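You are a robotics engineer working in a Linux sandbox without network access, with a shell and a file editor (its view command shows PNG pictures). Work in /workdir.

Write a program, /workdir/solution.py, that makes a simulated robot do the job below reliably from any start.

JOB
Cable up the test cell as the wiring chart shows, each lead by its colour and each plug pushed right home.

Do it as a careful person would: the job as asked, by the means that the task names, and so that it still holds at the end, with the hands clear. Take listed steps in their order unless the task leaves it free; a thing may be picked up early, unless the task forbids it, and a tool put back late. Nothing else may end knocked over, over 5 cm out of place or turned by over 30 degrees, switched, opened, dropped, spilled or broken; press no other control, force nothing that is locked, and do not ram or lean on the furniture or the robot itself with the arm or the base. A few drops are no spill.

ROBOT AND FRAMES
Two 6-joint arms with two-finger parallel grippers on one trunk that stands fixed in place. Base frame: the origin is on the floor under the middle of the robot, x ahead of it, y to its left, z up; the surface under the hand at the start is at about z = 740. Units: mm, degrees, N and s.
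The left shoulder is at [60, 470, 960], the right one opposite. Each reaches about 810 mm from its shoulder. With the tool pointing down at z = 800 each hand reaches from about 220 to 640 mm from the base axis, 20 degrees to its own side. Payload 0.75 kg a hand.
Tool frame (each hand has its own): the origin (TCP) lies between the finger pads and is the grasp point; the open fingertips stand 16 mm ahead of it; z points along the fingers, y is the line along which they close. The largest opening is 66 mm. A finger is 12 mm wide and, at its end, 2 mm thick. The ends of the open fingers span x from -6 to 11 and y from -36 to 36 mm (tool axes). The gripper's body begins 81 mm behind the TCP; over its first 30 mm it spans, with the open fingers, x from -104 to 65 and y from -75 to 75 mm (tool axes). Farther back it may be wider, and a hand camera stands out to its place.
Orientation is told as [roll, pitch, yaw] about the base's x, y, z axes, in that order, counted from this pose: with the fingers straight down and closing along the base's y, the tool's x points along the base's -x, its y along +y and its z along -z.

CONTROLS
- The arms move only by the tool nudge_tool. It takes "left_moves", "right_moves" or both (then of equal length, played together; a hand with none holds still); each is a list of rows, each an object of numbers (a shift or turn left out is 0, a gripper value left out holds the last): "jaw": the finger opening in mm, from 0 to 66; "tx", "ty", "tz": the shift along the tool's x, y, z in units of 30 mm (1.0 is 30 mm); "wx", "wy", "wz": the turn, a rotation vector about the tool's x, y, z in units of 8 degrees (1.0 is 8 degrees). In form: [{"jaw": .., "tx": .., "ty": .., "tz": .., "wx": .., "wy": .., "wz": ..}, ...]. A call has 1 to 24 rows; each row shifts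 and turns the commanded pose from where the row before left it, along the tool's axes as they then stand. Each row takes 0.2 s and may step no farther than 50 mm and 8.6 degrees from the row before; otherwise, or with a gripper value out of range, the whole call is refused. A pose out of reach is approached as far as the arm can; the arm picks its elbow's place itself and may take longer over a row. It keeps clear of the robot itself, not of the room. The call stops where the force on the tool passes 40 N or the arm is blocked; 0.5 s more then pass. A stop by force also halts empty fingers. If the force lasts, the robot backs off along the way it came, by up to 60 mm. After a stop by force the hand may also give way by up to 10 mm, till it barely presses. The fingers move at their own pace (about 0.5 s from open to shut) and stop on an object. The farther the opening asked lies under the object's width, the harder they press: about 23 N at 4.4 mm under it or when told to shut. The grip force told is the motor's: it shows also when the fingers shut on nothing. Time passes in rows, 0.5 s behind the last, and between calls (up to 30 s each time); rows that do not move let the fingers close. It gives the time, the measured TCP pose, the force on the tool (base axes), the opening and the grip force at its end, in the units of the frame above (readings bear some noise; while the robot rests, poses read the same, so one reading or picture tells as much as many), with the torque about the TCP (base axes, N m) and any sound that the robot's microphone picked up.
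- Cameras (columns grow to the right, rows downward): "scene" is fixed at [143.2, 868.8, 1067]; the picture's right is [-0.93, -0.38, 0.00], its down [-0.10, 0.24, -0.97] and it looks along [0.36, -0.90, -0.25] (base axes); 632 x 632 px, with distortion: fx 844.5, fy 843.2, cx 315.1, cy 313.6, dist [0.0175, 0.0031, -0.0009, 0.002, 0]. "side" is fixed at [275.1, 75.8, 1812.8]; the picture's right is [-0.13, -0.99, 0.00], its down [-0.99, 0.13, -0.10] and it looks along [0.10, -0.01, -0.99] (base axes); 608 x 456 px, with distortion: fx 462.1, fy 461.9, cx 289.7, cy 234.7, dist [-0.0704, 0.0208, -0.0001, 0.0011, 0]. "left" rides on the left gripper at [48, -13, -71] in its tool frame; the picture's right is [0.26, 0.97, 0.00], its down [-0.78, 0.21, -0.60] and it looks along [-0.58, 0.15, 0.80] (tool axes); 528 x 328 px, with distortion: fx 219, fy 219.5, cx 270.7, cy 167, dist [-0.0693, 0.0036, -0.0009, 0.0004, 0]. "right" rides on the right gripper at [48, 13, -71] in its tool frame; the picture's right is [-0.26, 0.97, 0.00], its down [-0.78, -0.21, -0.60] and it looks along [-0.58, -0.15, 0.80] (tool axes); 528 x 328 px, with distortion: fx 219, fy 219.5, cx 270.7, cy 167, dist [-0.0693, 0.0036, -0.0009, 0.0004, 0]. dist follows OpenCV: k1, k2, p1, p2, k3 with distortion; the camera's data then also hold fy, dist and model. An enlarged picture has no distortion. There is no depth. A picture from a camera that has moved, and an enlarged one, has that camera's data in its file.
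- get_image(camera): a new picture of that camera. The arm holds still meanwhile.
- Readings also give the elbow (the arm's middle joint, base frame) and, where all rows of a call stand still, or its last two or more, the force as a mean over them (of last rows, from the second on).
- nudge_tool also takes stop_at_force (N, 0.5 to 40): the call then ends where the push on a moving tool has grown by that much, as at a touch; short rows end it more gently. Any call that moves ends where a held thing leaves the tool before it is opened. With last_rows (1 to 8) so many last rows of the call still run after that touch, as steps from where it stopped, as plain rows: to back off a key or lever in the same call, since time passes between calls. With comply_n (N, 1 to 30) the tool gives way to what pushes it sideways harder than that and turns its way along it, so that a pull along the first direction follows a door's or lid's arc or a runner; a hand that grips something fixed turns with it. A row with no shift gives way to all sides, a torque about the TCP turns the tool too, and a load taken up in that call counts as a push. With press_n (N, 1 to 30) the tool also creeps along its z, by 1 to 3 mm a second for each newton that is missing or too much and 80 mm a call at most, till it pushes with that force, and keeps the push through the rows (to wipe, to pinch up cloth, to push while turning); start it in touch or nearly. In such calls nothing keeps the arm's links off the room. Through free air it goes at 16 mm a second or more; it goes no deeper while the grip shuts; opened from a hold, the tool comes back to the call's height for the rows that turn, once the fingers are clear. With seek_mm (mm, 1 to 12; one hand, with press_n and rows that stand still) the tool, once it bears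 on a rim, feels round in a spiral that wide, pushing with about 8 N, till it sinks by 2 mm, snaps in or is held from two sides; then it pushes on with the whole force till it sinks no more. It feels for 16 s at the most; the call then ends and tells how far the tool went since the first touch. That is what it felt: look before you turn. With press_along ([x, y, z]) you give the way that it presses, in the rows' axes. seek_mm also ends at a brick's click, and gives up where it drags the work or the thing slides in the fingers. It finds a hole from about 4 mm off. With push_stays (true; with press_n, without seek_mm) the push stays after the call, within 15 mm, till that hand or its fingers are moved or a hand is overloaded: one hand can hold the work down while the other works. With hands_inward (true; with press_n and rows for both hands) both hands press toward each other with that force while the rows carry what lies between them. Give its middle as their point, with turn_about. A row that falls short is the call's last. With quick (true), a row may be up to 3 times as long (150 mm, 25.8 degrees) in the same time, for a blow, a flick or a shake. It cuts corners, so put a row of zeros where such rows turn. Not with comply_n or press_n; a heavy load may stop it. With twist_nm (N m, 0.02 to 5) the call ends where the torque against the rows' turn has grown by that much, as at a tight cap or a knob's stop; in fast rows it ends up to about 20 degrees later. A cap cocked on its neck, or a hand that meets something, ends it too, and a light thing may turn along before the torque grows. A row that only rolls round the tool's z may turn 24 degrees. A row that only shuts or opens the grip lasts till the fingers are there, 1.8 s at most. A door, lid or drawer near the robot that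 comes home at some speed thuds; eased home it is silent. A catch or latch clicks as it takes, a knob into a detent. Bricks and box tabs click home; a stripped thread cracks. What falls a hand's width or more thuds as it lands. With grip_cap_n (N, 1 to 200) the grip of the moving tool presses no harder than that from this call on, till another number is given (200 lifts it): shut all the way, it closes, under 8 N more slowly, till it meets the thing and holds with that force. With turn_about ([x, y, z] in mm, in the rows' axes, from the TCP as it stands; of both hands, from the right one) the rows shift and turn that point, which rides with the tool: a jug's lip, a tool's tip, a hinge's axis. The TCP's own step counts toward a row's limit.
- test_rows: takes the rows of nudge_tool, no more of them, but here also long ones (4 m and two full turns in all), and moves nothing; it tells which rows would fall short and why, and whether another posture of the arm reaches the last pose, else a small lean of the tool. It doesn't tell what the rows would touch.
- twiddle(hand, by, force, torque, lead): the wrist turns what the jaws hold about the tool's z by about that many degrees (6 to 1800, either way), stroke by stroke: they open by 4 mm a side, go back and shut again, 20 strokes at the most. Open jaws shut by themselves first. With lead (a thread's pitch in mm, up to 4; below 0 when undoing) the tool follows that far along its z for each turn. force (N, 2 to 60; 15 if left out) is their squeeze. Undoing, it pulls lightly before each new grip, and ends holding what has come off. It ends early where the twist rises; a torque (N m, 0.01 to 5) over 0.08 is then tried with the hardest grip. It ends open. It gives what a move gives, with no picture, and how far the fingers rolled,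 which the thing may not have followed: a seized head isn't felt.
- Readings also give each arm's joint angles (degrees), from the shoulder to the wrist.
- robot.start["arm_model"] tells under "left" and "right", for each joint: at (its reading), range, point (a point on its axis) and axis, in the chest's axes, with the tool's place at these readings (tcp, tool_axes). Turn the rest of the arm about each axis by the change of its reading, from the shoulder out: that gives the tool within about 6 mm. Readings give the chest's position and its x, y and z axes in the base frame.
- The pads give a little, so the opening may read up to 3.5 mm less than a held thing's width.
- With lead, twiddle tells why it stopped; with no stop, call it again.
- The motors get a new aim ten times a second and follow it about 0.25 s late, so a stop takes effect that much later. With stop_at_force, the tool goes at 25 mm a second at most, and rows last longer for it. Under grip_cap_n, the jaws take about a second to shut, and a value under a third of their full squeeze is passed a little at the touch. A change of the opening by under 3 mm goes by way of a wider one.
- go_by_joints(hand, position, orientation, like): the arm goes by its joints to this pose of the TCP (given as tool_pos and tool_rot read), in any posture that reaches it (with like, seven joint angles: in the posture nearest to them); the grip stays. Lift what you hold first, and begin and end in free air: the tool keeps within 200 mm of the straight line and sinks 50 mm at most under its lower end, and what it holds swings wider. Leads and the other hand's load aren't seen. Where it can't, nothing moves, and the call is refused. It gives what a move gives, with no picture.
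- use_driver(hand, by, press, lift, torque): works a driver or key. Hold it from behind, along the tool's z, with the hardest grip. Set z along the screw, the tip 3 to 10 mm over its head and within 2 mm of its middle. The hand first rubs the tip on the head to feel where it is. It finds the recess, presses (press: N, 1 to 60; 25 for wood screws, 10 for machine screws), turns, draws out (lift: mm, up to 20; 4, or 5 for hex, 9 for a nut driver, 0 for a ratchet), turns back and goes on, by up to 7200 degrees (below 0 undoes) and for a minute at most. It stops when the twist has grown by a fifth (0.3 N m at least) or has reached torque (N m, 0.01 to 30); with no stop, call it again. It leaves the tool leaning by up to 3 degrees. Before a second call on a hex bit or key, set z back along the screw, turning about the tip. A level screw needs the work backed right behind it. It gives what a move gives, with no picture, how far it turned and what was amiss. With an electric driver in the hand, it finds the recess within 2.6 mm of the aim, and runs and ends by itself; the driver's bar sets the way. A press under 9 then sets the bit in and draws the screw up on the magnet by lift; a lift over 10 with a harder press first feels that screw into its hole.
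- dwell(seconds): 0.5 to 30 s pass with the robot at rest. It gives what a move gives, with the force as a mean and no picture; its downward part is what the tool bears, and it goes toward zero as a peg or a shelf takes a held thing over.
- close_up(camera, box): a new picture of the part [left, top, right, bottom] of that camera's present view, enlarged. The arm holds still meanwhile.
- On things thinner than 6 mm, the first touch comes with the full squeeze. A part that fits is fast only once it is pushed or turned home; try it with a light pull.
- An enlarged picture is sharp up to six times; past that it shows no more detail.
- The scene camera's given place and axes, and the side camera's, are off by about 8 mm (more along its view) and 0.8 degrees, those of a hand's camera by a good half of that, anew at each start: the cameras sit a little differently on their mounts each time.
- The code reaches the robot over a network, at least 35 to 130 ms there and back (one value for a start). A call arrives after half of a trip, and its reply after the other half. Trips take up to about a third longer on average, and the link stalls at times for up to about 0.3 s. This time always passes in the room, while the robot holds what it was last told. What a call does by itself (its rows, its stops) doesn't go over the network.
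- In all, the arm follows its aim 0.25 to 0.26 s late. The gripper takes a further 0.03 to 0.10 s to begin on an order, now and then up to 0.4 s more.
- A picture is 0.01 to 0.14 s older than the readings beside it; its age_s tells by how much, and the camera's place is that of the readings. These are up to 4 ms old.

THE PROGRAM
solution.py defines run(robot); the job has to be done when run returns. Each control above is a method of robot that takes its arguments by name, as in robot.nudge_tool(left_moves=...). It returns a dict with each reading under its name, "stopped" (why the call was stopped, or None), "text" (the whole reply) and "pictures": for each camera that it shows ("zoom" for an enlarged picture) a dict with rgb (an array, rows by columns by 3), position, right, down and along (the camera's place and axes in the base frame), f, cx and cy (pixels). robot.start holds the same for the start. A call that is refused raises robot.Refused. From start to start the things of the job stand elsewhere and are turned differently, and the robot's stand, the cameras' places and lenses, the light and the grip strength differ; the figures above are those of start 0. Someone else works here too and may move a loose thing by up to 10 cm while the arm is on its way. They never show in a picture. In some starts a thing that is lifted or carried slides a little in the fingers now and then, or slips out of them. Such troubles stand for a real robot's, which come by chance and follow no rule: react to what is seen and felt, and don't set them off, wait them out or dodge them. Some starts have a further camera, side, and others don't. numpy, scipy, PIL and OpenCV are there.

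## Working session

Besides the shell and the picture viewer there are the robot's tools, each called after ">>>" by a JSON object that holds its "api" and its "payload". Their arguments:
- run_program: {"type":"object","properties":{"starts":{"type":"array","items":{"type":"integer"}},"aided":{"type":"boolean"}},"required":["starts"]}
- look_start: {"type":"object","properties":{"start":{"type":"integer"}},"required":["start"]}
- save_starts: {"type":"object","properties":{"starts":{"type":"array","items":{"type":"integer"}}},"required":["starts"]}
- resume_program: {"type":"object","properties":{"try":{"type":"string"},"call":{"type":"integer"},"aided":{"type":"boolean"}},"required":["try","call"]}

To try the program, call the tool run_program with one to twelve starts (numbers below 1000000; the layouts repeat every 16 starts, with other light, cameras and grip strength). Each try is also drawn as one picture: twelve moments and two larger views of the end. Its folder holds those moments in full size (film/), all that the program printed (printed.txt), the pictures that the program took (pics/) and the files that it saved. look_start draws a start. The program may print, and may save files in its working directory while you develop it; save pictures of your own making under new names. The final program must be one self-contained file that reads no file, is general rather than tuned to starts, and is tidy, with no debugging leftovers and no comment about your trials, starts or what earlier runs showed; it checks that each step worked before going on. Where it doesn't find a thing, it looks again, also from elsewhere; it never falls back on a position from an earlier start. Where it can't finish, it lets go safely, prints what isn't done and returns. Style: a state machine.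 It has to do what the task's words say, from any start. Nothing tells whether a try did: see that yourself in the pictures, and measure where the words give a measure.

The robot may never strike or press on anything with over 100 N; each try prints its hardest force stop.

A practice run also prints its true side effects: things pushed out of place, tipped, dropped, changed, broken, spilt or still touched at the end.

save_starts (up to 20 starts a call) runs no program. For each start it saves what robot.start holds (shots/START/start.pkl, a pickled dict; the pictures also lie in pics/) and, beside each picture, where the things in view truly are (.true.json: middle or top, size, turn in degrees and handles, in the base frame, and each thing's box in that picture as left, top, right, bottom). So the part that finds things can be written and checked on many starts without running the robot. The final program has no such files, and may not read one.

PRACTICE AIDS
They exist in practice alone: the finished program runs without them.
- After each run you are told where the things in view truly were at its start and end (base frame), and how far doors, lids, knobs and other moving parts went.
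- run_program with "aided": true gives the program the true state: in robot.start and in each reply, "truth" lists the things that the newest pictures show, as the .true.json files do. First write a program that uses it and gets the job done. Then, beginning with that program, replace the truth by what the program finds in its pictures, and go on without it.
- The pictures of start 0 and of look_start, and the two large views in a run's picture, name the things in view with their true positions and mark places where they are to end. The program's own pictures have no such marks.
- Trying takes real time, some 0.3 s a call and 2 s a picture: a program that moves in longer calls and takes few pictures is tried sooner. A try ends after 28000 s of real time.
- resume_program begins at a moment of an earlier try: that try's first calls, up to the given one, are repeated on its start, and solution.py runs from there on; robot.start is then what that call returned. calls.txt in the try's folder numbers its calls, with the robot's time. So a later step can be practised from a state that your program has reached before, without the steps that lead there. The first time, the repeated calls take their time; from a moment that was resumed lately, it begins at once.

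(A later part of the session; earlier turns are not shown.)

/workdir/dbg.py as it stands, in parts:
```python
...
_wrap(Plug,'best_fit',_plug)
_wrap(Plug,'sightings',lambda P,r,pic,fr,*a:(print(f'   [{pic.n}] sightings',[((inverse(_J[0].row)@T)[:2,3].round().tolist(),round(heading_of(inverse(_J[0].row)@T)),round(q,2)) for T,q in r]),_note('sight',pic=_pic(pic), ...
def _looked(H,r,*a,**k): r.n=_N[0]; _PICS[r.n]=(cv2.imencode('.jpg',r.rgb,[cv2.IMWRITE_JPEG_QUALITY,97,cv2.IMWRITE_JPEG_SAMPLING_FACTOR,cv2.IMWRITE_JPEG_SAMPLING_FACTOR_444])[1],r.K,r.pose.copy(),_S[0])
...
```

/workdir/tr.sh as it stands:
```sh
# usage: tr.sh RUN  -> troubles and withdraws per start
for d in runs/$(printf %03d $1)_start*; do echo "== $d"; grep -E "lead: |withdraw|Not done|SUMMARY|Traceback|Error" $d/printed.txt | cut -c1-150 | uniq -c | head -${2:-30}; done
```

>>> {"api": "run_program", "payload": {"starts": [9,10,11,13,14,15,17,19]}}

```text
start 9: the program crashed; ended at 900 s after 718 calls; force stops 0; side effects: none; picture: runs/024_start9/film.png
truly, at the start (base frame, mm): red lead middle [378.0, 314.0, 743.0]; red plug middle [471.0, 402.0, 747.0], turned -66.0 degrees; red plug middle [526.0, 339.0, 747.0], turned -66.0 degrees; green lead middle [314.0, 139.0, 743.0]; green plug middle [445.0, 169.0, 747.0], turned -97.0 degrees; green plug middle [444.0, 79.0, 747.0], turned -98.0 degrees; white lead middle [333.0, -135.0, 744.0]; white plug middle [439.0, -49.0, 746.0], turned -66.0 degrees; white plug middle [477.0, -131.0, 746.0], turned -67.0 degrees; yellow lead middle [265.0, -277.0, 743.0]; yellow plug middle [395.0, -232.0, 747.0], turned -96.0 degrees; yellow plug middle [399.0, -332.0, 746.0], turned -92.0 degrees
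truly, at the end (base frame, mm): red lead middle [424.0, 192.0, 757.0]; red plug middle [566.0, 326.0, 779.0], turned -98.0 degrees; red plug middle [522.0, 25.0, 779.0], turned -99.0 degrees; green lead middle [417.0, 171.0, 755.0]; green plug middle [546.0, 198.0, 780.0], turned -98.0 degrees; green plug middle [530.0, 79.0, 780.0], turned -98.0 degrees; white lead middle [369.0, -120.0, 756.0]; white plug middle [506.0, -90.0, 780.0], turned -97.0 degrees; white plug middle [489.0, -203.0, 780.0], turned -98.0 degrees; yellow lead middle [379.0, -194.0, 756.0]; yellow plug middle [514.0, -35.0, 780.0], turned -98.0 degrees; yellow plug middle [465.0, -378.0, 780.0], turned -99.0 degrees
n hand [ 20.16   6.16 -39.41  -1.17   0.13   0.77] ('SEAT', array([-1.37, -0.04, -0.2 , -1.66,  0.73,  0.32]))
[698] inspect green  t=876.8
[698] check red ('stop station', 'STOP') t=876.8
   [700] front stop station [-0.48  6.5  -0.17  2.07  0.    0.18] 10 / 19
   [701] plug 1.0 [562.97 315.92 778.96   2.09  -0.13 -11.41] in hand [ 18.     7.04 -42.59   2.21  -0.01   0.27] ('SEAT', array([ 0.2 , -0.04, -0.87,  0.02,  0.08, -0.  ]))
[701] inspect red  t=879.5
[703] check yellow ('network switch', '2') t=309.4
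   [705] front network switch [-2.09 -0.71 -0.2  -0.24  0.73  0.29] 7 / 23
   [706] plug 1.0 [ 473.36 -375.37  778.94   -1.09    1.69   -8.43] in hand [ 15.59   0.07 -42.32  -1.35   1.69  -1.  ] ('SEAT', array([ 0.96,  0.37, -0.85, -0.94,  0.89, -1.21]))
[706] inspect yellow  t=887.0
[706] check white ('cell camera', 'USB') t=887.0
   [708] front cell camera [-0.84 -0.37 -0.48 -0.31  0.58 -0.03] 9 / 17
   [709] plug 1.0 [ 500.02 -201.23  779.43    0.4     1.67   -7.61] in hand [ 16.35  -0.12 -41.77   0.16   1.47   0.02] ('SEAT', array([-0.96,  0.33, -0.09,  0.6 ,  1.11,  0.21]))
[709] inspect white  t=889.9
[709] check white ('controller', 'USB') t=889.9
   [711] front controller [ 0.07 -2.17  0.38 -0.43 -0.4  -0.27] 7 / 46
   [712] plug 1.0 [517.38 -88.94 779.94   0.51   0.99  -6.98] in hand [ 17.88  -3.09 -40.49   0.51   0.52   0.63] ('SEAT', array([-0.32, -0.06, -0.44,  0.87,  1.42,  1.39]))
[712] inspect white  t=892.4
[712] check yellow ('controller', 'LAN') t=892.4
   [714] front controller [ 0.53 -2.25  0.42 -0.26 -0.57 -0.88] 10 / 46
   [715] plug 1.0 [526.19 -34.56 780.2   -0.15   1.32  -8.62] in hand [ 20.49  -3.14 -38.59   0.09   1.12  -1.18] ('SEAT', array([ 0.28,  0.1 , -0.23,  0.  ,  1.88,  0.37]))
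[715] inspect yellow  t=894.3
[715] finish yellow  t=894.3
[718] report yellow  t=899.6
Traceback (most recent call last):
  File "solution.py", line 1587, in run
    _pk.dump(dict(log=_LOG,pics=_PICS,steps=_STEPS,snaps=_SNAPS,fronts={s:h.fronts for s,h in job.hands.items()}),open('log.pkl','wb'))
    ~~~~~~~~^^^^^^^^^^^^^^^^^^^^^^^^^^^^^^^^^^^^^^^^^^^^^^^^^^^^^^^^^^^^^^^^^^^^^^^^^^^^^^^^^^^^^^^^^^^^^^^^^^^^^^^^^^^^^^^^^^^^^^^^^^^
_pickle.PicklingError: Can't pickle <class '<run_path>.Solid'>: import of module '<run_path>' failed

start 10: the program crashed; ended at 524 s after 375 calls; force stops 0; side effects: none; picture: runs/024_start10/film.png
truly, at the start (base frame, mm): red lead middle [344.0, 344.0, 743.0]; red plug middle [476.0, 392.0, 747.0], turned -89.0 degrees; red plug middle [478.0, 302.0, 747.0], turned -89.0 degrees; green lead middle [337.0, 123.0, 743.0]; green plug middle [465.0, 183.0, 747.0], turned -84.0 degrees; green plug middle [474.0, 93.0, 747.0], turned -84.0 degrees; white lead middle [276.0, -1.0, 744.0]; white plug middle [413.0, -33.0, 746.0], turned -123.0 degrees; white plug middle [365.0, -109.0, 746.0], turned -123.0 degrees; yellow lead middle [271.0, -349.0, 743.0]; yellow plug middle [381.0, -262.0, 746.0], turned -70.0 degrees; yellow plug middle [411.0, -346.0, 746.0], turned -70.0 degrees
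truly, at the end (base frame, mm): red lead middle [424.0, 191.0, 757.0]; red plug middle [566.0, 326.0, 780.0], turned -98.0 degrees; red plug middle [522.0, 25.0, 779.0], turned -98.0 degrees; green lead middle [409.0, 149.0, 754.0]; green plug middle [547.0, 197.0, 779.0], turned -98.0 degrees; green plug middle [530.0, 79.0, 779.0], turned -98.0 degrees; white lead middle [370.0, -122.0, 755.0]; white plug middle [506.0, -90.0, 780.0], turned -97.0 degrees; white plug middle [490.0, -203.0, 780.0], turned -98.0 degrees; yellow lead middle [378.0, -189.0, 758.0]; yellow plug middle [514.0, -35.0, 780.0], turned -98.0 degrees; yellow plug middle [465.0, -378.0, 779.0], turned -98.0 degrees
n hand [ 17.82   0.05 -43.48  -0.33   0.5    0.47] ('SEAT', array([-0.25, -0.01, -0.56, -0.33,  0.15,  0.7 ]))
[355] inspect green  t=501.2
[355] check red ('stop station', 'STOP') t=501.2
   [357] front stop station [ 0.96 -0.25 -0.16 -0.37  0.27 -0.3 ] 12 / 19
   [358] plug 1.0 [577.44 325.65 779.12   0.32   1.6   -8.45] in hand [ 16.8    1.51 -44.24   0.33   2.06  -0.44] ('SEAT', array([ 0.26,  0.07, -0.72,  0.57,  1.35, -0.11]))
[358] inspect red  t=503.8
[360] check yellow ('network switch', '2') t=285.5
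   [362] front network switch [-0.62  0.27  0.54 -0.01 -0.08  0.09] 5 / 23
   [363] plug 1.0 [ 475.96 -378.76  779.53    0.79   -1.13   -8.5 ] in hand [ 17.85   1.37 -41.83   1.11  -1.12   0.02] ('SEAT', array([ 0.61,  0.36, -1.01,  0.88, -0.98, -0.22]))
[363] inspect yellow  t=511.1
[363] check white ('cell camera', 'USB') t=511.1
   [365] front cell camera [-0.33  0.35 -0.22 -0.04  0.43  0.04] 9 / 17
   [366] plug 1.0 [ 501.57 -203.83  779.72    0.41    1.22   -8.47] in hand [ 17.19   1.65 -40.13   0.57   1.09  -0.34] ('SEAT', array([-0.67,  0.38, -0.06,  0.36,  0.82, -0.13]))
[366] inspect white  t=514.1
[366] check white ('controller', 'USB') t=514.1
   [368] front controller [ 0.5  -0.15  0.07 -0.17 -0.14  0.06] 7 / 46
   [369] plug 1.0 [517.96 -90.67 779.69   0.16   1.15  -7.76] in hand [ 17.2   -0.05 -40.36   0.31   0.9    0.67] ('SEAT', array([-0.4 ,  0.08, -0.38,  0.24,  1.3 ,  0.68]))
[369] inspect white  t=516.6
[369] check yellow ('controller', 'LAN') t=516.6
   [371] front controller [ 0.53 -0.38 -0.06 -0.05 -0.16 -0.22] 11 / 46
   [372] plug 1.0 [526.59 -36.6  779.79  -2.11   0.25  -8.52] in hand [ 18.01   0.18 -39.24  -2.07  -0.16  -0.18] ('SEAT', array([ 0.13,  0.05, -0.15, -2.07,  0.25,  0.2 ]))
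[372] inspect yellow  t=518.6
[372] finish yellow  t=518.6
[375] report yellow  t=524.1
Traceback (most recent call last):
  File "solution.py", line 1587, in run
    _pk.dump(dict(log=_LOG,pics=_PICS,steps=_STEPS,snaps=_SNAPS,fronts={s:h.fronts for s,h in job.hands.items()}),open('log.pkl','wb'))
    ~~~~~~~~^^^^^^^^^^^^^^^^^^^^^^^^^^^^^^^^^^^^^^^^^^^^^^^^^^^^^^^^^^^^^^^^^^^^^^^^^^^^^^^^^^^^^^^^^^^^^^^^^^^^^^^^^^^^^^^^^^^^^^^^^^^
_pickle.PicklingError: Can't pickle <class '<run_path>.Solid'>: import of module '<run_path>' failed

start 11: the program crashed; ended at 667 s after 496 calls; force stops 0; side effects: none; picture: runs/024_start11/film.png
truly, at the start (base frame, mm): red lead middle [350.0, 305.0, 743.0]; red plug middle [480.0, 357.0, 747.0], turned -87.0 degrees; red plug middle [485.0, 267.0, 747.0], turned -87.0 degrees; green lead middle [337.0, 92.0, 743.0]; green plug middle [436.0, 191.0, 747.0], turned -64.0 degrees; green plug middle [476.0, 110.0, 747.0], turned -64.0 degrees; white lead middle [287.0, -168.0, 743.0]; white plug middle [387.0, -70.0, 746.0], turned -65.0 degrees; white plug middle [425.0, -151.0, 746.0], turned -65.0 degrees; yellow lead middle [287.0, -258.0, 745.0]; yellow plug middle [424.0, -284.0, 746.0], turned -122.0 degrees; yellow plug middle [380.0, -364.0, 746.0], turned -119.0 degrees
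truly, at the end (base frame, mm): red lead middle [421.0, 188.0, 756.0]; red plug middle [566.0, 326.0, 779.0], turned -97.0 degrees; red plug middle [522.0, 25.0, 780.0], turned -99.0 degrees; green lead middle [423.0, 171.0, 756.0]; green plug middle [547.0, 198.0, 780.0], turned -98.0 degrees; green plug middle [530.0, 79.0, 780.0], turned -99.0 degrees; white lead middle [370.0, -123.0, 755.0]; white plug middle [506.0, -89.0, 780.0], turned -98.0 degrees; white plug middle [490.0, -203.0, 780.0], turned -98.0 degrees; yellow lead middle [378.0, -188.0, 760.0]; yellow plug middle [514.0, -35.0, 780.0], turned -98.0 degrees; yellow plug middle [465.0, -378.0, 781.0], turned -99.0 degrees
', array([-0.72,  0.  , -0.23, -0.46,  0.35,  0.09]))
[474] inspect green  t=642.7
[474] check red ('stop station', 'STOP') t=642.7
   [476] front stop station [-0.89 -0.29 -1.8  -0.41  1.41 -0.22] 11 / 19
   [477] plug 1.0 [572.86 322.62 777.38  -2.87   2.43  -8.42] in hand [ 16.27   0.04 -45.54  -3.04   2.48   0.8 ] ('SEAT', array([ 0.09, -0.15, -0.82, -2.65,  0.78,  0.93]))
[477] inspect red  t=645.3
[479] check yellow ('network switch', '2') t=376.6
   [481] front network switch [0. 0. 0. 0. 0. 0.] 0 / 23
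   [483] front network switch [ 3.4  -2.73  1.86 -0.55 -1.83  0.04] 6 / 23
   [484] plug 1.0 [ 480.01 -374.99  781.68    0.6    -0.61   -8.27] in hand [ 20.99 -16.23 -39.49   0.47  -0.38   0.18] ('SEAT', array([ 0.46,  0.39, -0.18,  1.19,  1.27, -0.08]))
[484] inspect yellow  t=654.0
[484] check white ('cell camera', 'USB') t=654.0
   [486] front cell camera [ 2.41 -1.27  0.03 -0.01 -0.56 -0.01] 9 / 17
   [487] plug 1.0 [ 501.83 -196.39  780.11    0.15    0.73   -8.21] in hand [ 18.95  -1.08 -40.41   0.03   0.62   0.07] ('SEAT', array([-0.6 ,  0.39,  0.09,  0.11,  1.29, -0.09]))
[487] inspect white  t=657.0
[487] check white ('controller', 'USB') t=657.0
   [489] front controller [ 3.9  -1.33  0.64 -0.04 -0.77  0.06] 7 / 46
   [490] plug 1.0 [516.81 -81.95 780.47   0.59   0.78  -8.23] in hand [ 20.98  -1.16 -38.98   0.73   0.82  -0.13] ('SEAT', array([-0.46,  0.32, -0.16,  0.57,  1.59, -0.19]))
[490] inspect white  t=659.5
[490] check yellow ('controller', 'LAN') t=659.5
   [492] front controller [ 4.05 -1.32  1.17  0.06 -0.77 -0.05] 11 / 46
   [493] plug 1.0 [524.94 -27.73 781.02   0.61  -0.17  -7.72] in hand [ 22.12  -0.52 -39.58   0.83  -0.13   0.57] ('SEAT', array([-0.19,  0.13, -0.15,  0.57,  0.64,  0.42]))
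[493] inspect yellow  t=661.6
[493] finish yellow  t=661.6
[496] report yellow  t=666.9
Traceback (most recent call last):
  File "solution.py", line 1587, in run
    _pk.dump(dict(log=_LOG,pics=_PICS,steps=_STEPS,snaps=_SNAPS,fronts={s:h.fronts for s,h in job.hands.items()}),open('log.pkl','wb'))
    ~~~~~~~~^^^^^^^^^^^^^^^^^^^^^^^^^^^^^^^^^^^^^^^^^^^^^^^^^^^^^^^^^^^^^^^^^^^^^^^^^^^^^^^^^^^^^^^^^^^^^^^^^^^^^^^^^^^^^^^^^^^^^^^^^^^
_pickle.PicklingError: Can't pickle <class '<run_path>.Solid'>: import of module '<run_path>' failed

start 13: the program crashed; ended at 646 s after 474 calls; force stops 0; side effects: none; picture: runs/024_start13/film.png
truly, at the start (base frame, mm): red lead middle [315.0, 361.0, 743.0]; red plug middle [452.0, 333.0, 747.0], turned -120.0 degrees; red plug middle [407.0, 255.0, 747.0], turned -120.0 degrees; green lead middle [374.0, 116.0, 743.0]; green plug middle [511.0, 145.0, 747.0], turned -97.0 degrees; green plug middle [500.0, 55.0, 747.0], turned -97.0 degrees; white lead middle [334.0, -111.0, 743.0]; white plug middle [471.0, -136.0, 746.0], turned -119.0 degrees; white plug middle [428.0, -215.0, 746.0], turned -119.0 degrees; yellow lead middle [272.0, -307.0, 743.0]; yellow plug middle [407.0, -266.0, 746.0], turned -91.0 degrees; yellow plug middle [404.0, -356.0, 746.0], turned -91.0 degrees
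truly, at the end (base frame, mm): red lead middle [420.0, 187.0, 757.0]; red plug middle [566.0, 326.0, 780.0], turned -98.0 degrees; red plug middle [521.0, 24.0, 780.0], turned -98.0 degrees; green lead middle [424.0, 181.0, 756.0]; green plug middle [547.0, 198.0, 780.0], turned -98.0 degrees; green plug middle [530.0, 79.0, 780.0], turned -99.0 degrees; white lead middle [370.0, -122.0, 754.0]; white plug middle [506.0, -89.0, 780.0], turned -98.0 degrees; white plug middle [489.0, -203.0, 779.0], turned -98.0 degrees; yellow lead middle [378.0, -188.0, 759.0]; yellow plug middle [514.0, -35.0, 780.0], turned -98.0 degrees; yellow plug middle [465.0, -378.0, 780.0], turned -98.0 degrees
n hand [ 14.98  -1.36 -44.26   0.38   0.71  -0.01] ('SEAT', array([-0.69, -0.31, -0.39, -0.12,  0.1 ,  0.1 ]))
[454] inspect green  t=622.0
[454] check red ('stop station', 'STOP') t=622.0
   [456] front stop station [-0.3  -0.4  -0.49 -0.22  0.92 -0.21] 12 / 19
   [457] plug 1.0 [574.27 322.74 778.91  -0.86   2.48  -8.53] in hand [ 16.33   0.41 -43.57  -1.17   2.64  -0.08] ('SEAT', array([ 0.18,  0.  , -0.6 , -0.81,  1.49, -0.11]))
[457] inspect red  t=624.6
[459] check yellow ('network switch', '2') t=406.5
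   [461] front network switch [ 0.88 -0.17  1.21  0.58 -0.83  0.4 ] 7 / 23
   [462] plug 1.0 [ 481.37 -382.33  780.57   -0.12   -0.51   -8.62] in hand [ 21.18   0.96 -38.58   0.03  -0.8   -0.39] ('SEAT', array([ 0.57,  0.43, -0.66, -0.66,  0.31, -0.31]))
[462] inspect yellow  t=632.1
[462] check white ('cell camera', 'USB') t=632.1
   [464] front cell camera [ 0.12  0.21 -0.28  0.37  0.35  0.14] 9 / 17
   [465] plug 1.0 [ 504.61 -206.65  779.56    0.51    0.42   -8.55] in hand [ 16.63   0.83 -39.03   0.68   0.36  -0.18] ('SEAT', array([-1.4 ,  0.35, -0.17,  0.11,  0.1 , -0.18]))
[465] inspect white  t=635.3
[465] check white ('controller', 'USB') t=635.3
   [467] front controller [ 0.27  1.2  -0.05  0.23  0.18  0.41] 7 / 46
   [468] plug 1.0 [520.9  -92.66 779.42   0.29   1.08  -8.01] in hand [ 17.26   1.86 -41.06   0.51   1.01   0.4 ] ('SEAT', array([-0.21,  0.28, -0.53, -0.01,  0.92, -0.1 ]))
[468] inspect white  t=637.9
[468] check yellow ('controller', 'LAN') t=637.9
   [470] front controller [-0.02  1.51 -0.44  0.23  0.19  0.49] 10 / 46
   [471] plug 1.0 [528.93 -38.2  779.12  -0.73   0.17  -7.49] in hand [ 17.39   0.99 -41.    -0.45   0.23   0.42] ('SEAT', array([ 0.14,  0.02, -0.44, -0.97, -0.06,  0.35]))
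[471] inspect yellow  t=639.9
[471] finish yellow  t=639.9
[474] report yellow  t=645.5
Traceback (most recent call last):
  File "solution.py", line 1587, in run
    _pk.dump(dict(log=_LOG,pics=_PICS,steps=_STEPS,snaps=_SNAPS,fronts={s:h.fronts for s,h in job.hands.items()}),open('log.pkl','wb'))
    ~~~~~~~~^^^^^^^^^^^^^^^^^^^^^^^^^^^^^^^^^^^^^^^^^^^^^^^^^^^^^^^^^^^^^^^^^^^^^^^^^^^^^^^^^^^^^^^^^^^^^^^^^^^^^^^^^^^^^^^^^^^^^^^^^^^
_pickle.PicklingError: Can't pickle <class '<run_path>.Solid'>: import of module '<run_path>' failed

start 14: the program crashed; ended at 550 s after 406 calls; force stops 0; side effects: none; picture: runs/024_start14/film.png
truly, at the start (base frame, mm): red lead middle [390.0, 404.0, 743.0]; red plug middle [523.0, 359.0, 747.0], turned -127.0 degrees; red plug middle [468.0, 288.0, 747.0], turned -127.0 degrees; green lead middle [323.0, 175.0, 743.0]; green plug middle [447.0, 112.0, 747.0], turned -136.0 degrees; green plug middle [383.0, 49.0, 747.0], turned -136.0 degrees; white lead middle [315.0, -142.0, 743.0]; white plug middle [454.0, -125.0, 746.0], turned -102.0 degrees; white plug middle [436.0, -213.0, 746.0], turned -102.0 degrees; yellow lead middle [263.0, -332.0, 743.0]; yellow plug middle [400.0, -304.0, 746.0], turned -97.0 degrees; yellow plug middle [389.0, -393.0, 746.0], turned -97.0 degrees
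truly, at the end (base frame, mm): red lead middle [424.0, 189.0, 758.0]; red plug middle [566.0, 326.0, 780.0], turned -97.0 degrees; red plug middle [522.0, 24.0, 779.0], turned -97.0 degrees; green lead middle [412.0, 158.0, 755.0]; green plug middle [547.0, 197.0, 780.0], turned -97.0 degrees; green plug middle [529.0, 79.0, 779.0], turned -97.0 degrees; white lead middle [370.0, -122.0, 755.0]; white plug middle [506.0, -89.0, 780.0], turned -98.0 degrees; white plug middle [489.0, -203.0, 780.0], turned -98.0 degrees; yellow lead middle [378.0, -188.0, 760.0]; yellow plug middle [514.0, -35.0, 780.0], turned -98.0 degrees; yellow plug middle [464.0, -378.0, 781.0], turned -98.0 degrees
n hand [ 18.96  -0.63 -41.42   0.07   0.98   1.08] ('SEAT', array([ 0.37, -0.09, -0.66,  0.3 ,  0.82,  1.41]))
[386] inspect green  t=527.4
[386] check red ('stop station', 'STOP') t=527.4
   [388] front stop station [ 1.16 -0.13  1.86 -0.21 -1.21 -0.47] 11 / 19
   [389] plug 1.0 [584.21 326.24 781.04  -0.72   1.08  -7.02] in hand [ 17.47  -2.77 -42.67  -0.81   1.02   0.41] ('SEAT', array([ 0.71, -0.05, -0.84, -0.58,  2.24,  0.81]))
[389] inspect red  t=529.8
[391] check yellow ('network switch', '2') t=306.6
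   [393] front network switch [ 0.91 -0.75  1.39 -0.03 -0.79  0.16] 8 / 23
   [394] plug 1.0 [ 478.59 -378.86  780.69    0.53    2.01   -8.5 ] in hand [ 18.7   -1.63 -41.75   0.43   1.92  -0.02] ('SEAT', array([ 0.41,  0.35, -0.71,  0.41,  2.84, -0.13]))
[394] inspect yellow  t=537.3
[394] check white ('cell camera', 'USB') t=537.3
   [396] front cell camera [ 0.4  -0.17 -0.14  0.07  0.22  0.08] 9 / 17
   [397] plug 1.0 [ 501.94 -202.77  779.74    0.58    1.12   -8.44] in hand [ 16.91  -0.01 -39.1    0.72   0.94   0.42] ('SEAT', array([-1.67,  0.38, -0.13,  0.42,  0.94, -0.02]))
[397] inspect white  t=540.2
[397] check white ('controller', 'USB') t=540.2
   [399] front controller [ 1.46 -0.05  0.07 -0.01 -0.24  0.05] 7 / 46
   [400] plug 1.0 [519.36 -89.01 779.78   0.19   0.53  -8.47] in hand [ 18.11   2.07 -38.58   0.28   0.42   0.04] ('SEAT', array([ 0.13,  0.32, -0.28,  0.16,  0.78, -0.04]))
[400] inspect white  t=542.6
[400] check yellow ('controller', 'LAN') t=542.6
   [402] front controller [ 1.27 -0.32  0.17  0.01 -0.22 -0.02] 10 / 46
   [403] plug 1.0 [527.57 -35.12 779.7   -1.03  -0.71  -8.08] in hand [ 19.67   1.1  -41.32  -0.84  -0.9    0.54] ('SEAT', array([ 0.48,  0.09, -0.46, -0.98, -0.55,  0.44]))
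[403] inspect yellow  t=544.4
[403] finish yellow  t=544.4
[406] report yellow  t=549.6
Traceback (most recent call last):
  File "solution.py", line 1587, in run
    _pk.dump(dict(log=_LOG,pics=_PICS,steps=_STEPS,snaps=_SNAPS,fronts={s:h.fronts for s,h in job.hands.items()}),open('log.pkl','wb'))
    ~~~~~~~~^^^^^^^^^^^^^^^^^^^^^^^^^^^^^^^^^^^^^^^^^^^^^^^^^^^^^^^^^^^^^^^^^^^^^^^^^^^^^^^^^^^^^^^^^^^^^^^^^^^^^^^^^^^^^^^^^^^^^^^^^^^
_pickle.PicklingError: Can't pickle <class '<run_path>.Solid'>: import of module '<run_path>' failed

start 15: the program crashed; ended at 527 s after 396 calls; force stops 0; side effects: none; picture: runs/024_start15/film.png
truly, at the start (base frame, mm): red lead middle [345.0, 268.0, 744.0]; red plug middle [486.0, 280.0, 747.0], turned -102.0 degrees; red plug middle [463.0, 193.0, 747.0], turned -108.0 degrees; green lead middle [374.0, 110.0, 743.0]; green plug middle [510.0, 147.0, 747.0], turned -97.0 degrees; green plug middle [502.0, 57.0, 747.0], turned -95.0 degrees; white lead middle [342.0, -69.0, 743.0]; white plug middle [455.0, 13.0, 746.0], turned -73.0 degrees; white plug middle [482.0, -73.0, 746.0], turned -73.0 degrees; yellow lead middle [269.0, -237.0, 743.0]; yellow plug middle [409.0, -255.0, 746.0], turned -116.0 degrees; yellow plug middle [370.0, -336.0, 746.0], turned -116.0 degrees
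truly, at the end (base frame, mm): red lead middle [420.0, 186.0, 758.0]; red plug middle [566.0, 326.0, 780.0], turned -97.0 degrees; red plug middle [522.0, 25.0, 780.0], turned -99.0 degrees; green lead middle [424.0, 181.0, 756.0]; green plug middle [547.0, 198.0, 780.0], turned -98.0 degrees; green plug middle [530.0, 79.0, 780.0], turned -98.0 degrees; white lead middle [368.0, -127.0, 755.0]; white plug middle [506.0, -89.0, 780.0], turned -98.0 degrees; white plug middle [490.0, -203.0, 780.0], turned -98.0 degrees; yellow lead middle [377.0, -193.0, 759.0]; yellow plug middle [514.0, -35.0, 780.0], turned -98.0 degrees; yellow plug middle [465.0, -378.0, 780.0], turned -99.0 degrees
n hand [ 17.42   1.59 -43.86   0.97   1.01   0.86] ('SEAT', array([-0.5 ,  0.38, -0.82,  0.9 ,  0.82,  0.78]))
[376] inspect green  t=505.0
[376] check red ('stop station', 'STOP') t=505.0
   [378] front stop station [ 1.    0.3   1.42  0.33 -0.49 -0.12] 11 / 19
   [379] plug 1.0 [580.92 323.02 780.87   0.43   1.25  -7.14] in hand [ 20.52   2.47 -42.52   0.54   1.86   0.51] ('SEAT', array([ 1.33, -0.22, -0.56,  0.01,  1.77,  0.8 ]))
[379] inspect red  t=507.3
[381] check yellow ('network switch', '2') t=296.9
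   [383] front network switch [ 1.33 -0.16  0.62  0.13 -0.73  0.26] 7 / 23
   [384] plug 1.0 [ 479.11 -380.47  780.09   -0.08   -1.14  -10.03] in hand [ 19.2    3.4  -45.28   0.01  -0.92  -0.98] ('SEAT', array([ 0.43,  0.48, -0.53, -0.13, -0.41, -1.26]))
[384] inspect yellow  t=514.7
[384] check white ('cell camera', 'USB') t=514.7
   [386] front cell camera [ 0.39  0.52 -0.4   0.15  0.29  0.08] 9 / 17
   [387] plug 1.0 [ 502.9  -204.32  779.49    0.84    0.93   -8.49] in hand [ 17.31   0.38 -46.37   0.49   1.23   0.64] ('SEAT', array([-0.49,  0.26, -0.12,  0.61,  0.7 ,  0.31]))
[387] inspect white  t=517.7
[387] check white ('controller', 'USB') t=517.7
   [389] front controller [ 1.11  1.01  0.06  0.07 -0.05  0.18] 7 / 46
   [390] plug 1.0 [518.36 -90.15 779.7    0.3    0.37  -8.65] in hand [ 18.    -1.5  -39.83   0.16   0.31   0.16] ('SEAT', array([-0.04,  0.4 , -0.36,  0.2 ,  0.44, -0.05]))
[390] inspect white  t=520.1
[390] check yellow ('controller', 'LAN') t=520.1
   [392] front controller [ 0.05  0.87 -0.04  0.14  0.06  0.14] 10 / 46
   [393] plug 1.0 [525.8  -36.11 779.74   0.71  -0.1   -8.4 ] in hand [ 17.79   1.48 -42.27   0.7   -0.12   0.45] ('SEAT', array([ 0.13,  0.1 , -0.22,  0.58, -0.1 ,  0.24]))
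[393] inspect yellow  t=521.9
[393] finish yellow  t=521.9
[396] report yellow  t=527.3
Traceback (most recent call last):
  File "solution.py", line 1587, in run
    _pk.dump(dict(log=_LOG,pics=_PICS,steps=_STEPS,snaps=_SNAPS,fronts={s:h.fronts for s,h in job.hands.items()}),open('log.pkl','wb'))
    ~~~~~~~~^^^^^^^^^^^^^^^^^^^^^^^^^^^^^^^^^^^^^^^^^^^^^^^^^^^^^^^^^^^^^^^^^^^^^^^^^^^^^^^^^^^^^^^^^^^^^^^^^^^^^^^^^^^^^^^^^^^^^^^^^^^
_pickle.PicklingError: Can't pickle <class '<run_path>.Solid'>: import of module '<run_path>' failed

start 17: the program crashed; ended at 552 s after 404 calls; force stops 0; side effects: none; picture: runs/024_start17/film.png
truly, at the start (base frame, mm): red lead middle [270.0, 399.0, 739.0]; red plug middle [395.0, 338.0, 747.0], turned -134.0 degrees; red plug middle [334.0, 275.0, 747.0], turned -134.0 degrees; green lead middle [328.0, 25.0, 743.0]; green plug middle [459.0, 75.0, 747.0], turned -88.0 degrees; green plug middle [463.0, -15.0, 747.0], turned -88.0 degrees; white lead middle [296.0, -151.0, 744.0]; white plug middle [428.0, -119.0, 746.0], turned -89.0 degrees; white plug middle [428.0, -208.0, 746.0], turned -96.0 degrees; yellow lead middle [293.0, -209.0, 743.0]; yellow plug middle [427.0, -171.0, 746.0], turned -90.0 degrees; yellow plug middle [427.0, -261.0, 746.0], turned -91.0 degrees
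truly, at the end (base frame, mm): red lead middle [420.0, 185.0, 758.0]; red plug middle [566.0, 326.0, 781.0], turned -97.0 degrees; red plug middle [522.0, 25.0, 780.0], turned -99.0 degrees; green lead middle [423.0, 180.0, 757.0]; green plug middle [546.0, 197.0, 780.0], turned -97.0 degrees; green plug middle [530.0, 79.0, 780.0], turned -97.0 degrees; white lead middle [369.0, -123.0, 755.0]; white plug middle [506.0, -89.0, 780.0], turned -98.0 degrees; white plug middle [490.0, -203.0, 780.0], turned -98.0 degrees; yellow lead middle [379.0, -193.0, 756.0]; yellow plug middle [514.0, -35.0, 780.0], turned -98.0 degrees; yellow plug middle [465.0, -378.0, 780.0], turned -99.0 degrees
3  -8.54] in hand [ 16.21   2.2  -40.93   0.6    0.95   0.64] ('SEAT', array([-0.56,  0.36, -0.6 ,  0.34,  0.97,  0.33]))
[384] inspect white  t=529.0
[384] check yellow ('controller', 'LAN') t=529.0
   [386] front controller [-1.45  3.49 -0.72  0.28  0.56  0.27] 9 / 46
   [387] plug 1.0 [532.73 -43.99 778.9    0.41   0.66  -8.52] in hand [ 16.48   3.13 -40.82   0.63   0.64   0.24] ('SEAT', array([ 0.17, -0.2 , -0.38,  0.08,  0.13,  0.28]))
[387] inspect yellow  t=530.8
[389] check red ('controller', 'STOP') t=461.6
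   [391] front controller [-1.93 -2.06 -0.47 -0.41  0.65 -0.73] 12 / 46
   [392] plug 0.96 [536.27  27.   779.97  -2.43   1.42  -9.48] in hand [ 13.79  -5.   -40.61  -2.88   0.62  -0.81] ('SEAT', array([-0.81,  0.05,  0.43, -2.11,  0.57, -0.38]))
[392] inspect red  t=540.0
[392] check green ('controller', 'ENABLE') t=540.0
   [394] front controller [-1.94 -2.14 -0.45 -0.39  0.5  -0.66] 9 / 46
   [395] plug 0.97 [544.45  80.88 779.87  -3.04   3.34  -8.27] in hand [ 14.74  -7.86 -41.16  -3.83   2.49   0.32] ('SEAT', array([-0.55, -0.36,  0.32, -2.91,  2.59,  0.77]))
[395] inspect green  t=541.9
[395] check green ('enabling switch', 'ENABLE') t=541.9
   [397] front enabling switch [-0.08 -0.04 -0.39 -0.26  0.53 -0.31] 15 / 24
   [398] plug 1.0 [561.62 199.96 779.07   0.58   2.76  -7.09] in hand [ 15.65  -0.81 -42.38   0.19   3.     1.86] ('SEAT', array([-0.53, -0.03, -0.55,  0.63,  2.27,  1.38]))
[398] inspect green  t=544.5
[398] check red ('stop station', 'STOP') t=544.5
   [400] front stop station [ 0.76  0.33  0.37 -0.65 -0.13 -0.47] 11 / 19
   [401] plug 0.99 [579.9  327.12 779.84  -1.51   4.3   -7.41] in hand [ 16.73  -0.28 -41.49  -2.02   4.67   1.65] ('SEAT', array([ 0.26, -0.16, -0.53, -1.18,  4.3 ,  1.27]))
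[401] inspect red  t=546.9
[401] finish red  t=546.9
[404] report red  t=552.0
Traceback (most recent call last):
  File "solution.py", line 1587, in run
    _pk.dump(dict(log=_LOG,pics=_PICS,steps=_STEPS,snaps=_SNAPS,fronts={s:h.fronts for s,h in job.hands.items()}),open('log.pkl','wb'))
    ~~~~~~~~^^^^^^^^^^^^^^^^^^^^^^^^^^^^^^^^^^^^^^^^^^^^^^^^^^^^^^^^^^^^^^^^^^^^^^^^^^^^^^^^^^^^^^^^^^^^^^^^^^^^^^^^^^^^^^^^^^^^^^^^^^^
_pickle.PicklingError: Can't pickle <class '<run_path>.Solid'>: import of module '<run_path>' failed

start 19: the program crashed; ended at 564 s after 430 calls; force stops 0; side effects: none; picture: runs/024_start19/film.png
truly, at the start (base frame, mm): red lead middle [343.0, 380.0, 743.0]; red plug middle [479.0, 345.0, 747.0], turned -123.0 degrees; red plug middle [430.0, 270.0, 747.0], turned -123.0 degrees; green lead middle [322.0, 155.0, 743.0]; green plug middle [456.0, 199.0, 747.0], turned -91.0 degrees; green plug middle [454.0, 109.0, 747.0], turned -91.0 degrees; white lead middle [256.0, -60.0, 743.0]; white plug middle [373.0, 18.0, 746.0], turned -75.0 degrees; white plug middle [396.0, -69.0, 746.0], turned -75.0 degrees; yellow lead middle [271.0, -342.0, 743.0]; yellow plug middle [378.0, -251.0, 746.0], turned -68.0 degrees; yellow plug middle [411.0, -334.0, 746.0], turned -68.0 degrees
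truly, at the end (base frame, mm): red lead middle [424.0, 191.0, 758.0]; red plug middle [566.0, 326.0, 779.0], turned -98.0 degrees; red plug middle [523.0, 24.0, 780.0], turned -98.0 degrees; green lead middle [408.0, 148.0, 755.0]; green plug middle [547.0, 197.0, 780.0], turned -98.0 degrees; green plug middle [530.0, 79.0, 780.0], turned -98.0 degrees; white lead middle [367.0, -135.0, 755.0]; white plug middle [506.0, -89.0, 779.0], turned -98.0 degrees; white plug middle [490.0, -203.0, 780.0], turned -98.0 degrees; yellow lead middle [377.0, -194.0, 759.0]; yellow plug middle [514.0, -35.0, 780.0], turned -98.0 degrees; yellow plug middle [465.0, -378.0, 780.0], turned -98.0 degrees
 -9.25] in hand [ 20.48  -3.76 -40.09  -1.95  -2.7   -0.6 ] ('SEAT', array([ 0.61,  0.17, -0.83, -1.37, -1.05,  0.33]))
[411] inspect yellow  t=540.2
[413] check red ('controller', 'STOP') t=373.6
   [415] front controller [-0.97 -1.11  0.16  0.19 -0.18  0.19] 13 / 46
   [416] plug 0.96 [539.18  29.42 780.9   -1.75   2.75  -8.11] in hand [ 13.79  -2.83 -33.5   -2.06   1.94   0.33] ('SEAT', array([-1.19, -0.02,  0.74, -2.13,  2.8 ,  0.11]))
[416] inspect red  t=548.8
[416] check green ('controller', 'ENABLE') t=548.8
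   [417] step to [512.  90. 835.] miss [  0.03   1.39 -10.     0.71   0.75  -0.16] F [ 11.3 -10.7  -3.6] 59.8
   [418] step to [512.  90. 835.] miss [  0.03   1.49 -10.2    0.69   0.65  -0.36] F [ 7.2 -7.4 -2.9] 59.8
   [419] step to [512.  90. 835.] miss [ -1.27   3.29 -12.7    1.1    0.78  -0.52] F [11.1 -8.9 -1.7] 59.8
   [420] front controller [-2.55 -1.08 -0.07  0.14 -0.01 -0.11] 10 / 46
   [421] plug 0.99 [545.88  84.   780.28  -0.19   1.01  -8.68] in hand [ 15.79  -4.69 -28.07  -1.24   0.06   0.25] ('SEAT', array([-0.96, -0.09,  0.35, -0.4 ,  1.  , -0.16]))
[421] inspect green  t=553.8
[421] check green ('enabling switch', 'ENABLE') t=553.8
   [423] front enabling switch [-0.05 -0.61 -0.03  0.01  0.67 -0.14] 16 / 24
   [424] plug 1.0 [561.17 201.35 779.38   1.18   1.48  -7.46] in hand [ 19.83  -1.33 -31.94   0.55   0.52   1.06] ('SEAT', array([ 0.27,  0.2 , -0.58,  1.06,  0.9 ,  0.83]))
[424] inspect green  t=556.3
[424] check red ('stop station', 'STOP') t=556.3
   [426] front stop station [ 1.07 -0.27 -0.49 -0.72  0.8  -0.3 ] 11 / 19
   [427] plug 0.99 [575.61 326.24 778.82  -0.95   1.62  -8.41] in hand [ 20.51  -0.52 -34.08  -1.38   0.68   0.27] ('SEAT', array([-0.19,  0.03, -0.69, -0.35,  0.74,  0.22]))
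[427] inspect red  t=558.7
[427] finish red  t=558.7
[430] report red  t=563.6
Traceback (most recent call last):
  File "solution.py", line 1587, in run
    _pk.dump(dict(log=_LOG,pics=_PICS,steps=_STEPS,snaps=_SNAPS,fronts={s:h.fronts for s,h in job.hands.items()}),open('log.pkl','wb'))
    ~~~~~~~~^^^^^^^^^^^^^^^^^^^^^^^^^^^^^^^^^^^^^^^^^^^^^^^^^^^^^^^^^^^^^^^^^^^^^^^^^^^^^^^^^^^^^^^^^^^^^^^^^^^^^^^^^^^^^^^^^^^^^^^^^^^
_pickle.PicklingError: Can't pickle <class '<run_path>.Solid'>: import of module '<run_path>' failed
```

```bash
cd /workdir && sed -i 's/frame=fr,span=a,found=r/frame=fr,span=a[:2],found=r/' dbg.py && sh tr.sh 24 40 | grep -v "Traceback\|Pickling"
```

```text
== runs/024_start10
== runs/024_start11
      1 [120] withdraw white  t=160.2
      1 [136] withdraw white  t=181.8
      1 [230] withdraw yellow  t=316.0
      1 [249] withdraw yellow  t=338.4
      1 [346] withdraw green  t=471.1
      1 [399] withdraw red  t=543.5
== runs/024_start13
      1 [154] withdraw yellow  t=208.5
      1 [175] withdraw yellow  t=235.9
      1 [195] withdraw yellow  t=261.3
      1 [211] withdraw yellow  t=281.6
      1 [230] withdraw yellow  t=306.0
== runs/024_start14
      1 [206] withdraw yellow  t=272.4
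== runs/024_start15
      1 [88] withdraw yellow  t=103.9
== runs/024_start17
      1 [271] withdraw red  t=368.8
== runs/024_start19
      1 [91] withdraw yellow  t=109.8
      1 [111] withdraw yellow  t=132.2
== runs/024_start9
      1 [159] withdraw yellow  t=204.3
      1 [176] withdraw yellow  t=224.6
      1 [266] withdraw green  t=344.9
      1 [283] withdraw green  t=364.9
      1 [300] withdraw green  t=385.1
      1 [353] withdraw green  t=454.2
      1 [369] withdraw green  t=472.6
      1 [387] withdraw green  t=493.4
      1 [406] withdraw green  t=514.9
      1 [464] withdraw red  t=593.1
      1 [481] withdraw red  t=613.5
      1 [498] withdraw red  t=633.7
      1 [561] withdraw red  t=720.6
      1 [581] withdraw red  t=743.6
      1 [601] withdraw red  t=766.3
      1 [620] withdraw red  t=788.0
      1 [640] withdraw red  t=810.8
      1 [659] withdraw red  t=832.9
      1 red lead: the plug went into the controller, but cannot be made out there
      1 green lead: the plug went into the controller, but cannot be made out there
```

```bash
cd /workdir && sed -n '/^\[413\]/,/^\[421\]/p' runs/024_start19/printed.txt | cut -c1-200; grep -n "set_aim\|stopped\|reach" runs/024_start*/printed.txt | cut -c1-230 | head -30
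```

```text
[413] check red ('controller', 'STOP') t=373.6
   [415] front controller [-0.97 -1.11  0.16  0.19 -0.18  0.19] 13 / 46
   [416] plug 0.96 [539.18  29.42 780.9   -1.75   2.75  -8.11] in hand [ 13.79  -2.83 -33.5   -2.06   1.94   0.33] ('SEAT', array([-1.19, -0.02,  0.74, -2.13,  2.8 ,  0.11]))
[416] inspect red  t=548.8
[416] check green ('controller', 'ENABLE') t=548.8
   [417] step to [512.  90. 835.] miss [  0.03   1.39 -10.     0.71   0.75  -0.16] F [ 11.3 -10.7  -3.6] 59.8
   [418] step to [512.  90. 835.] miss [  0.03   1.49 -10.2    0.69   0.65  -0.36] F [ 7.2 -7.4 -2.9] 59.8
   [419] step to [512.  90. 835.] miss [ -1.27   3.29 -12.7    1.1    0.78  -0.52] F [11.1 -8.9 -1.7] 59.8
   [420] front controller [-2.55 -1.08 -0.07  0.14 -0.01 -0.11] 10 / 46
   [421] plug 0.99 [545.88  84.   780.28  -0.19   1.01  -8.68] in hand [ 15.79  -4.69 -28.07  -1.24   0.06   0.25] ('SEAT', array([-0.96, -0.09,  0.35, -0.4 ,  1.  , -0.16]))
[421] inspect green  t=553.8
```

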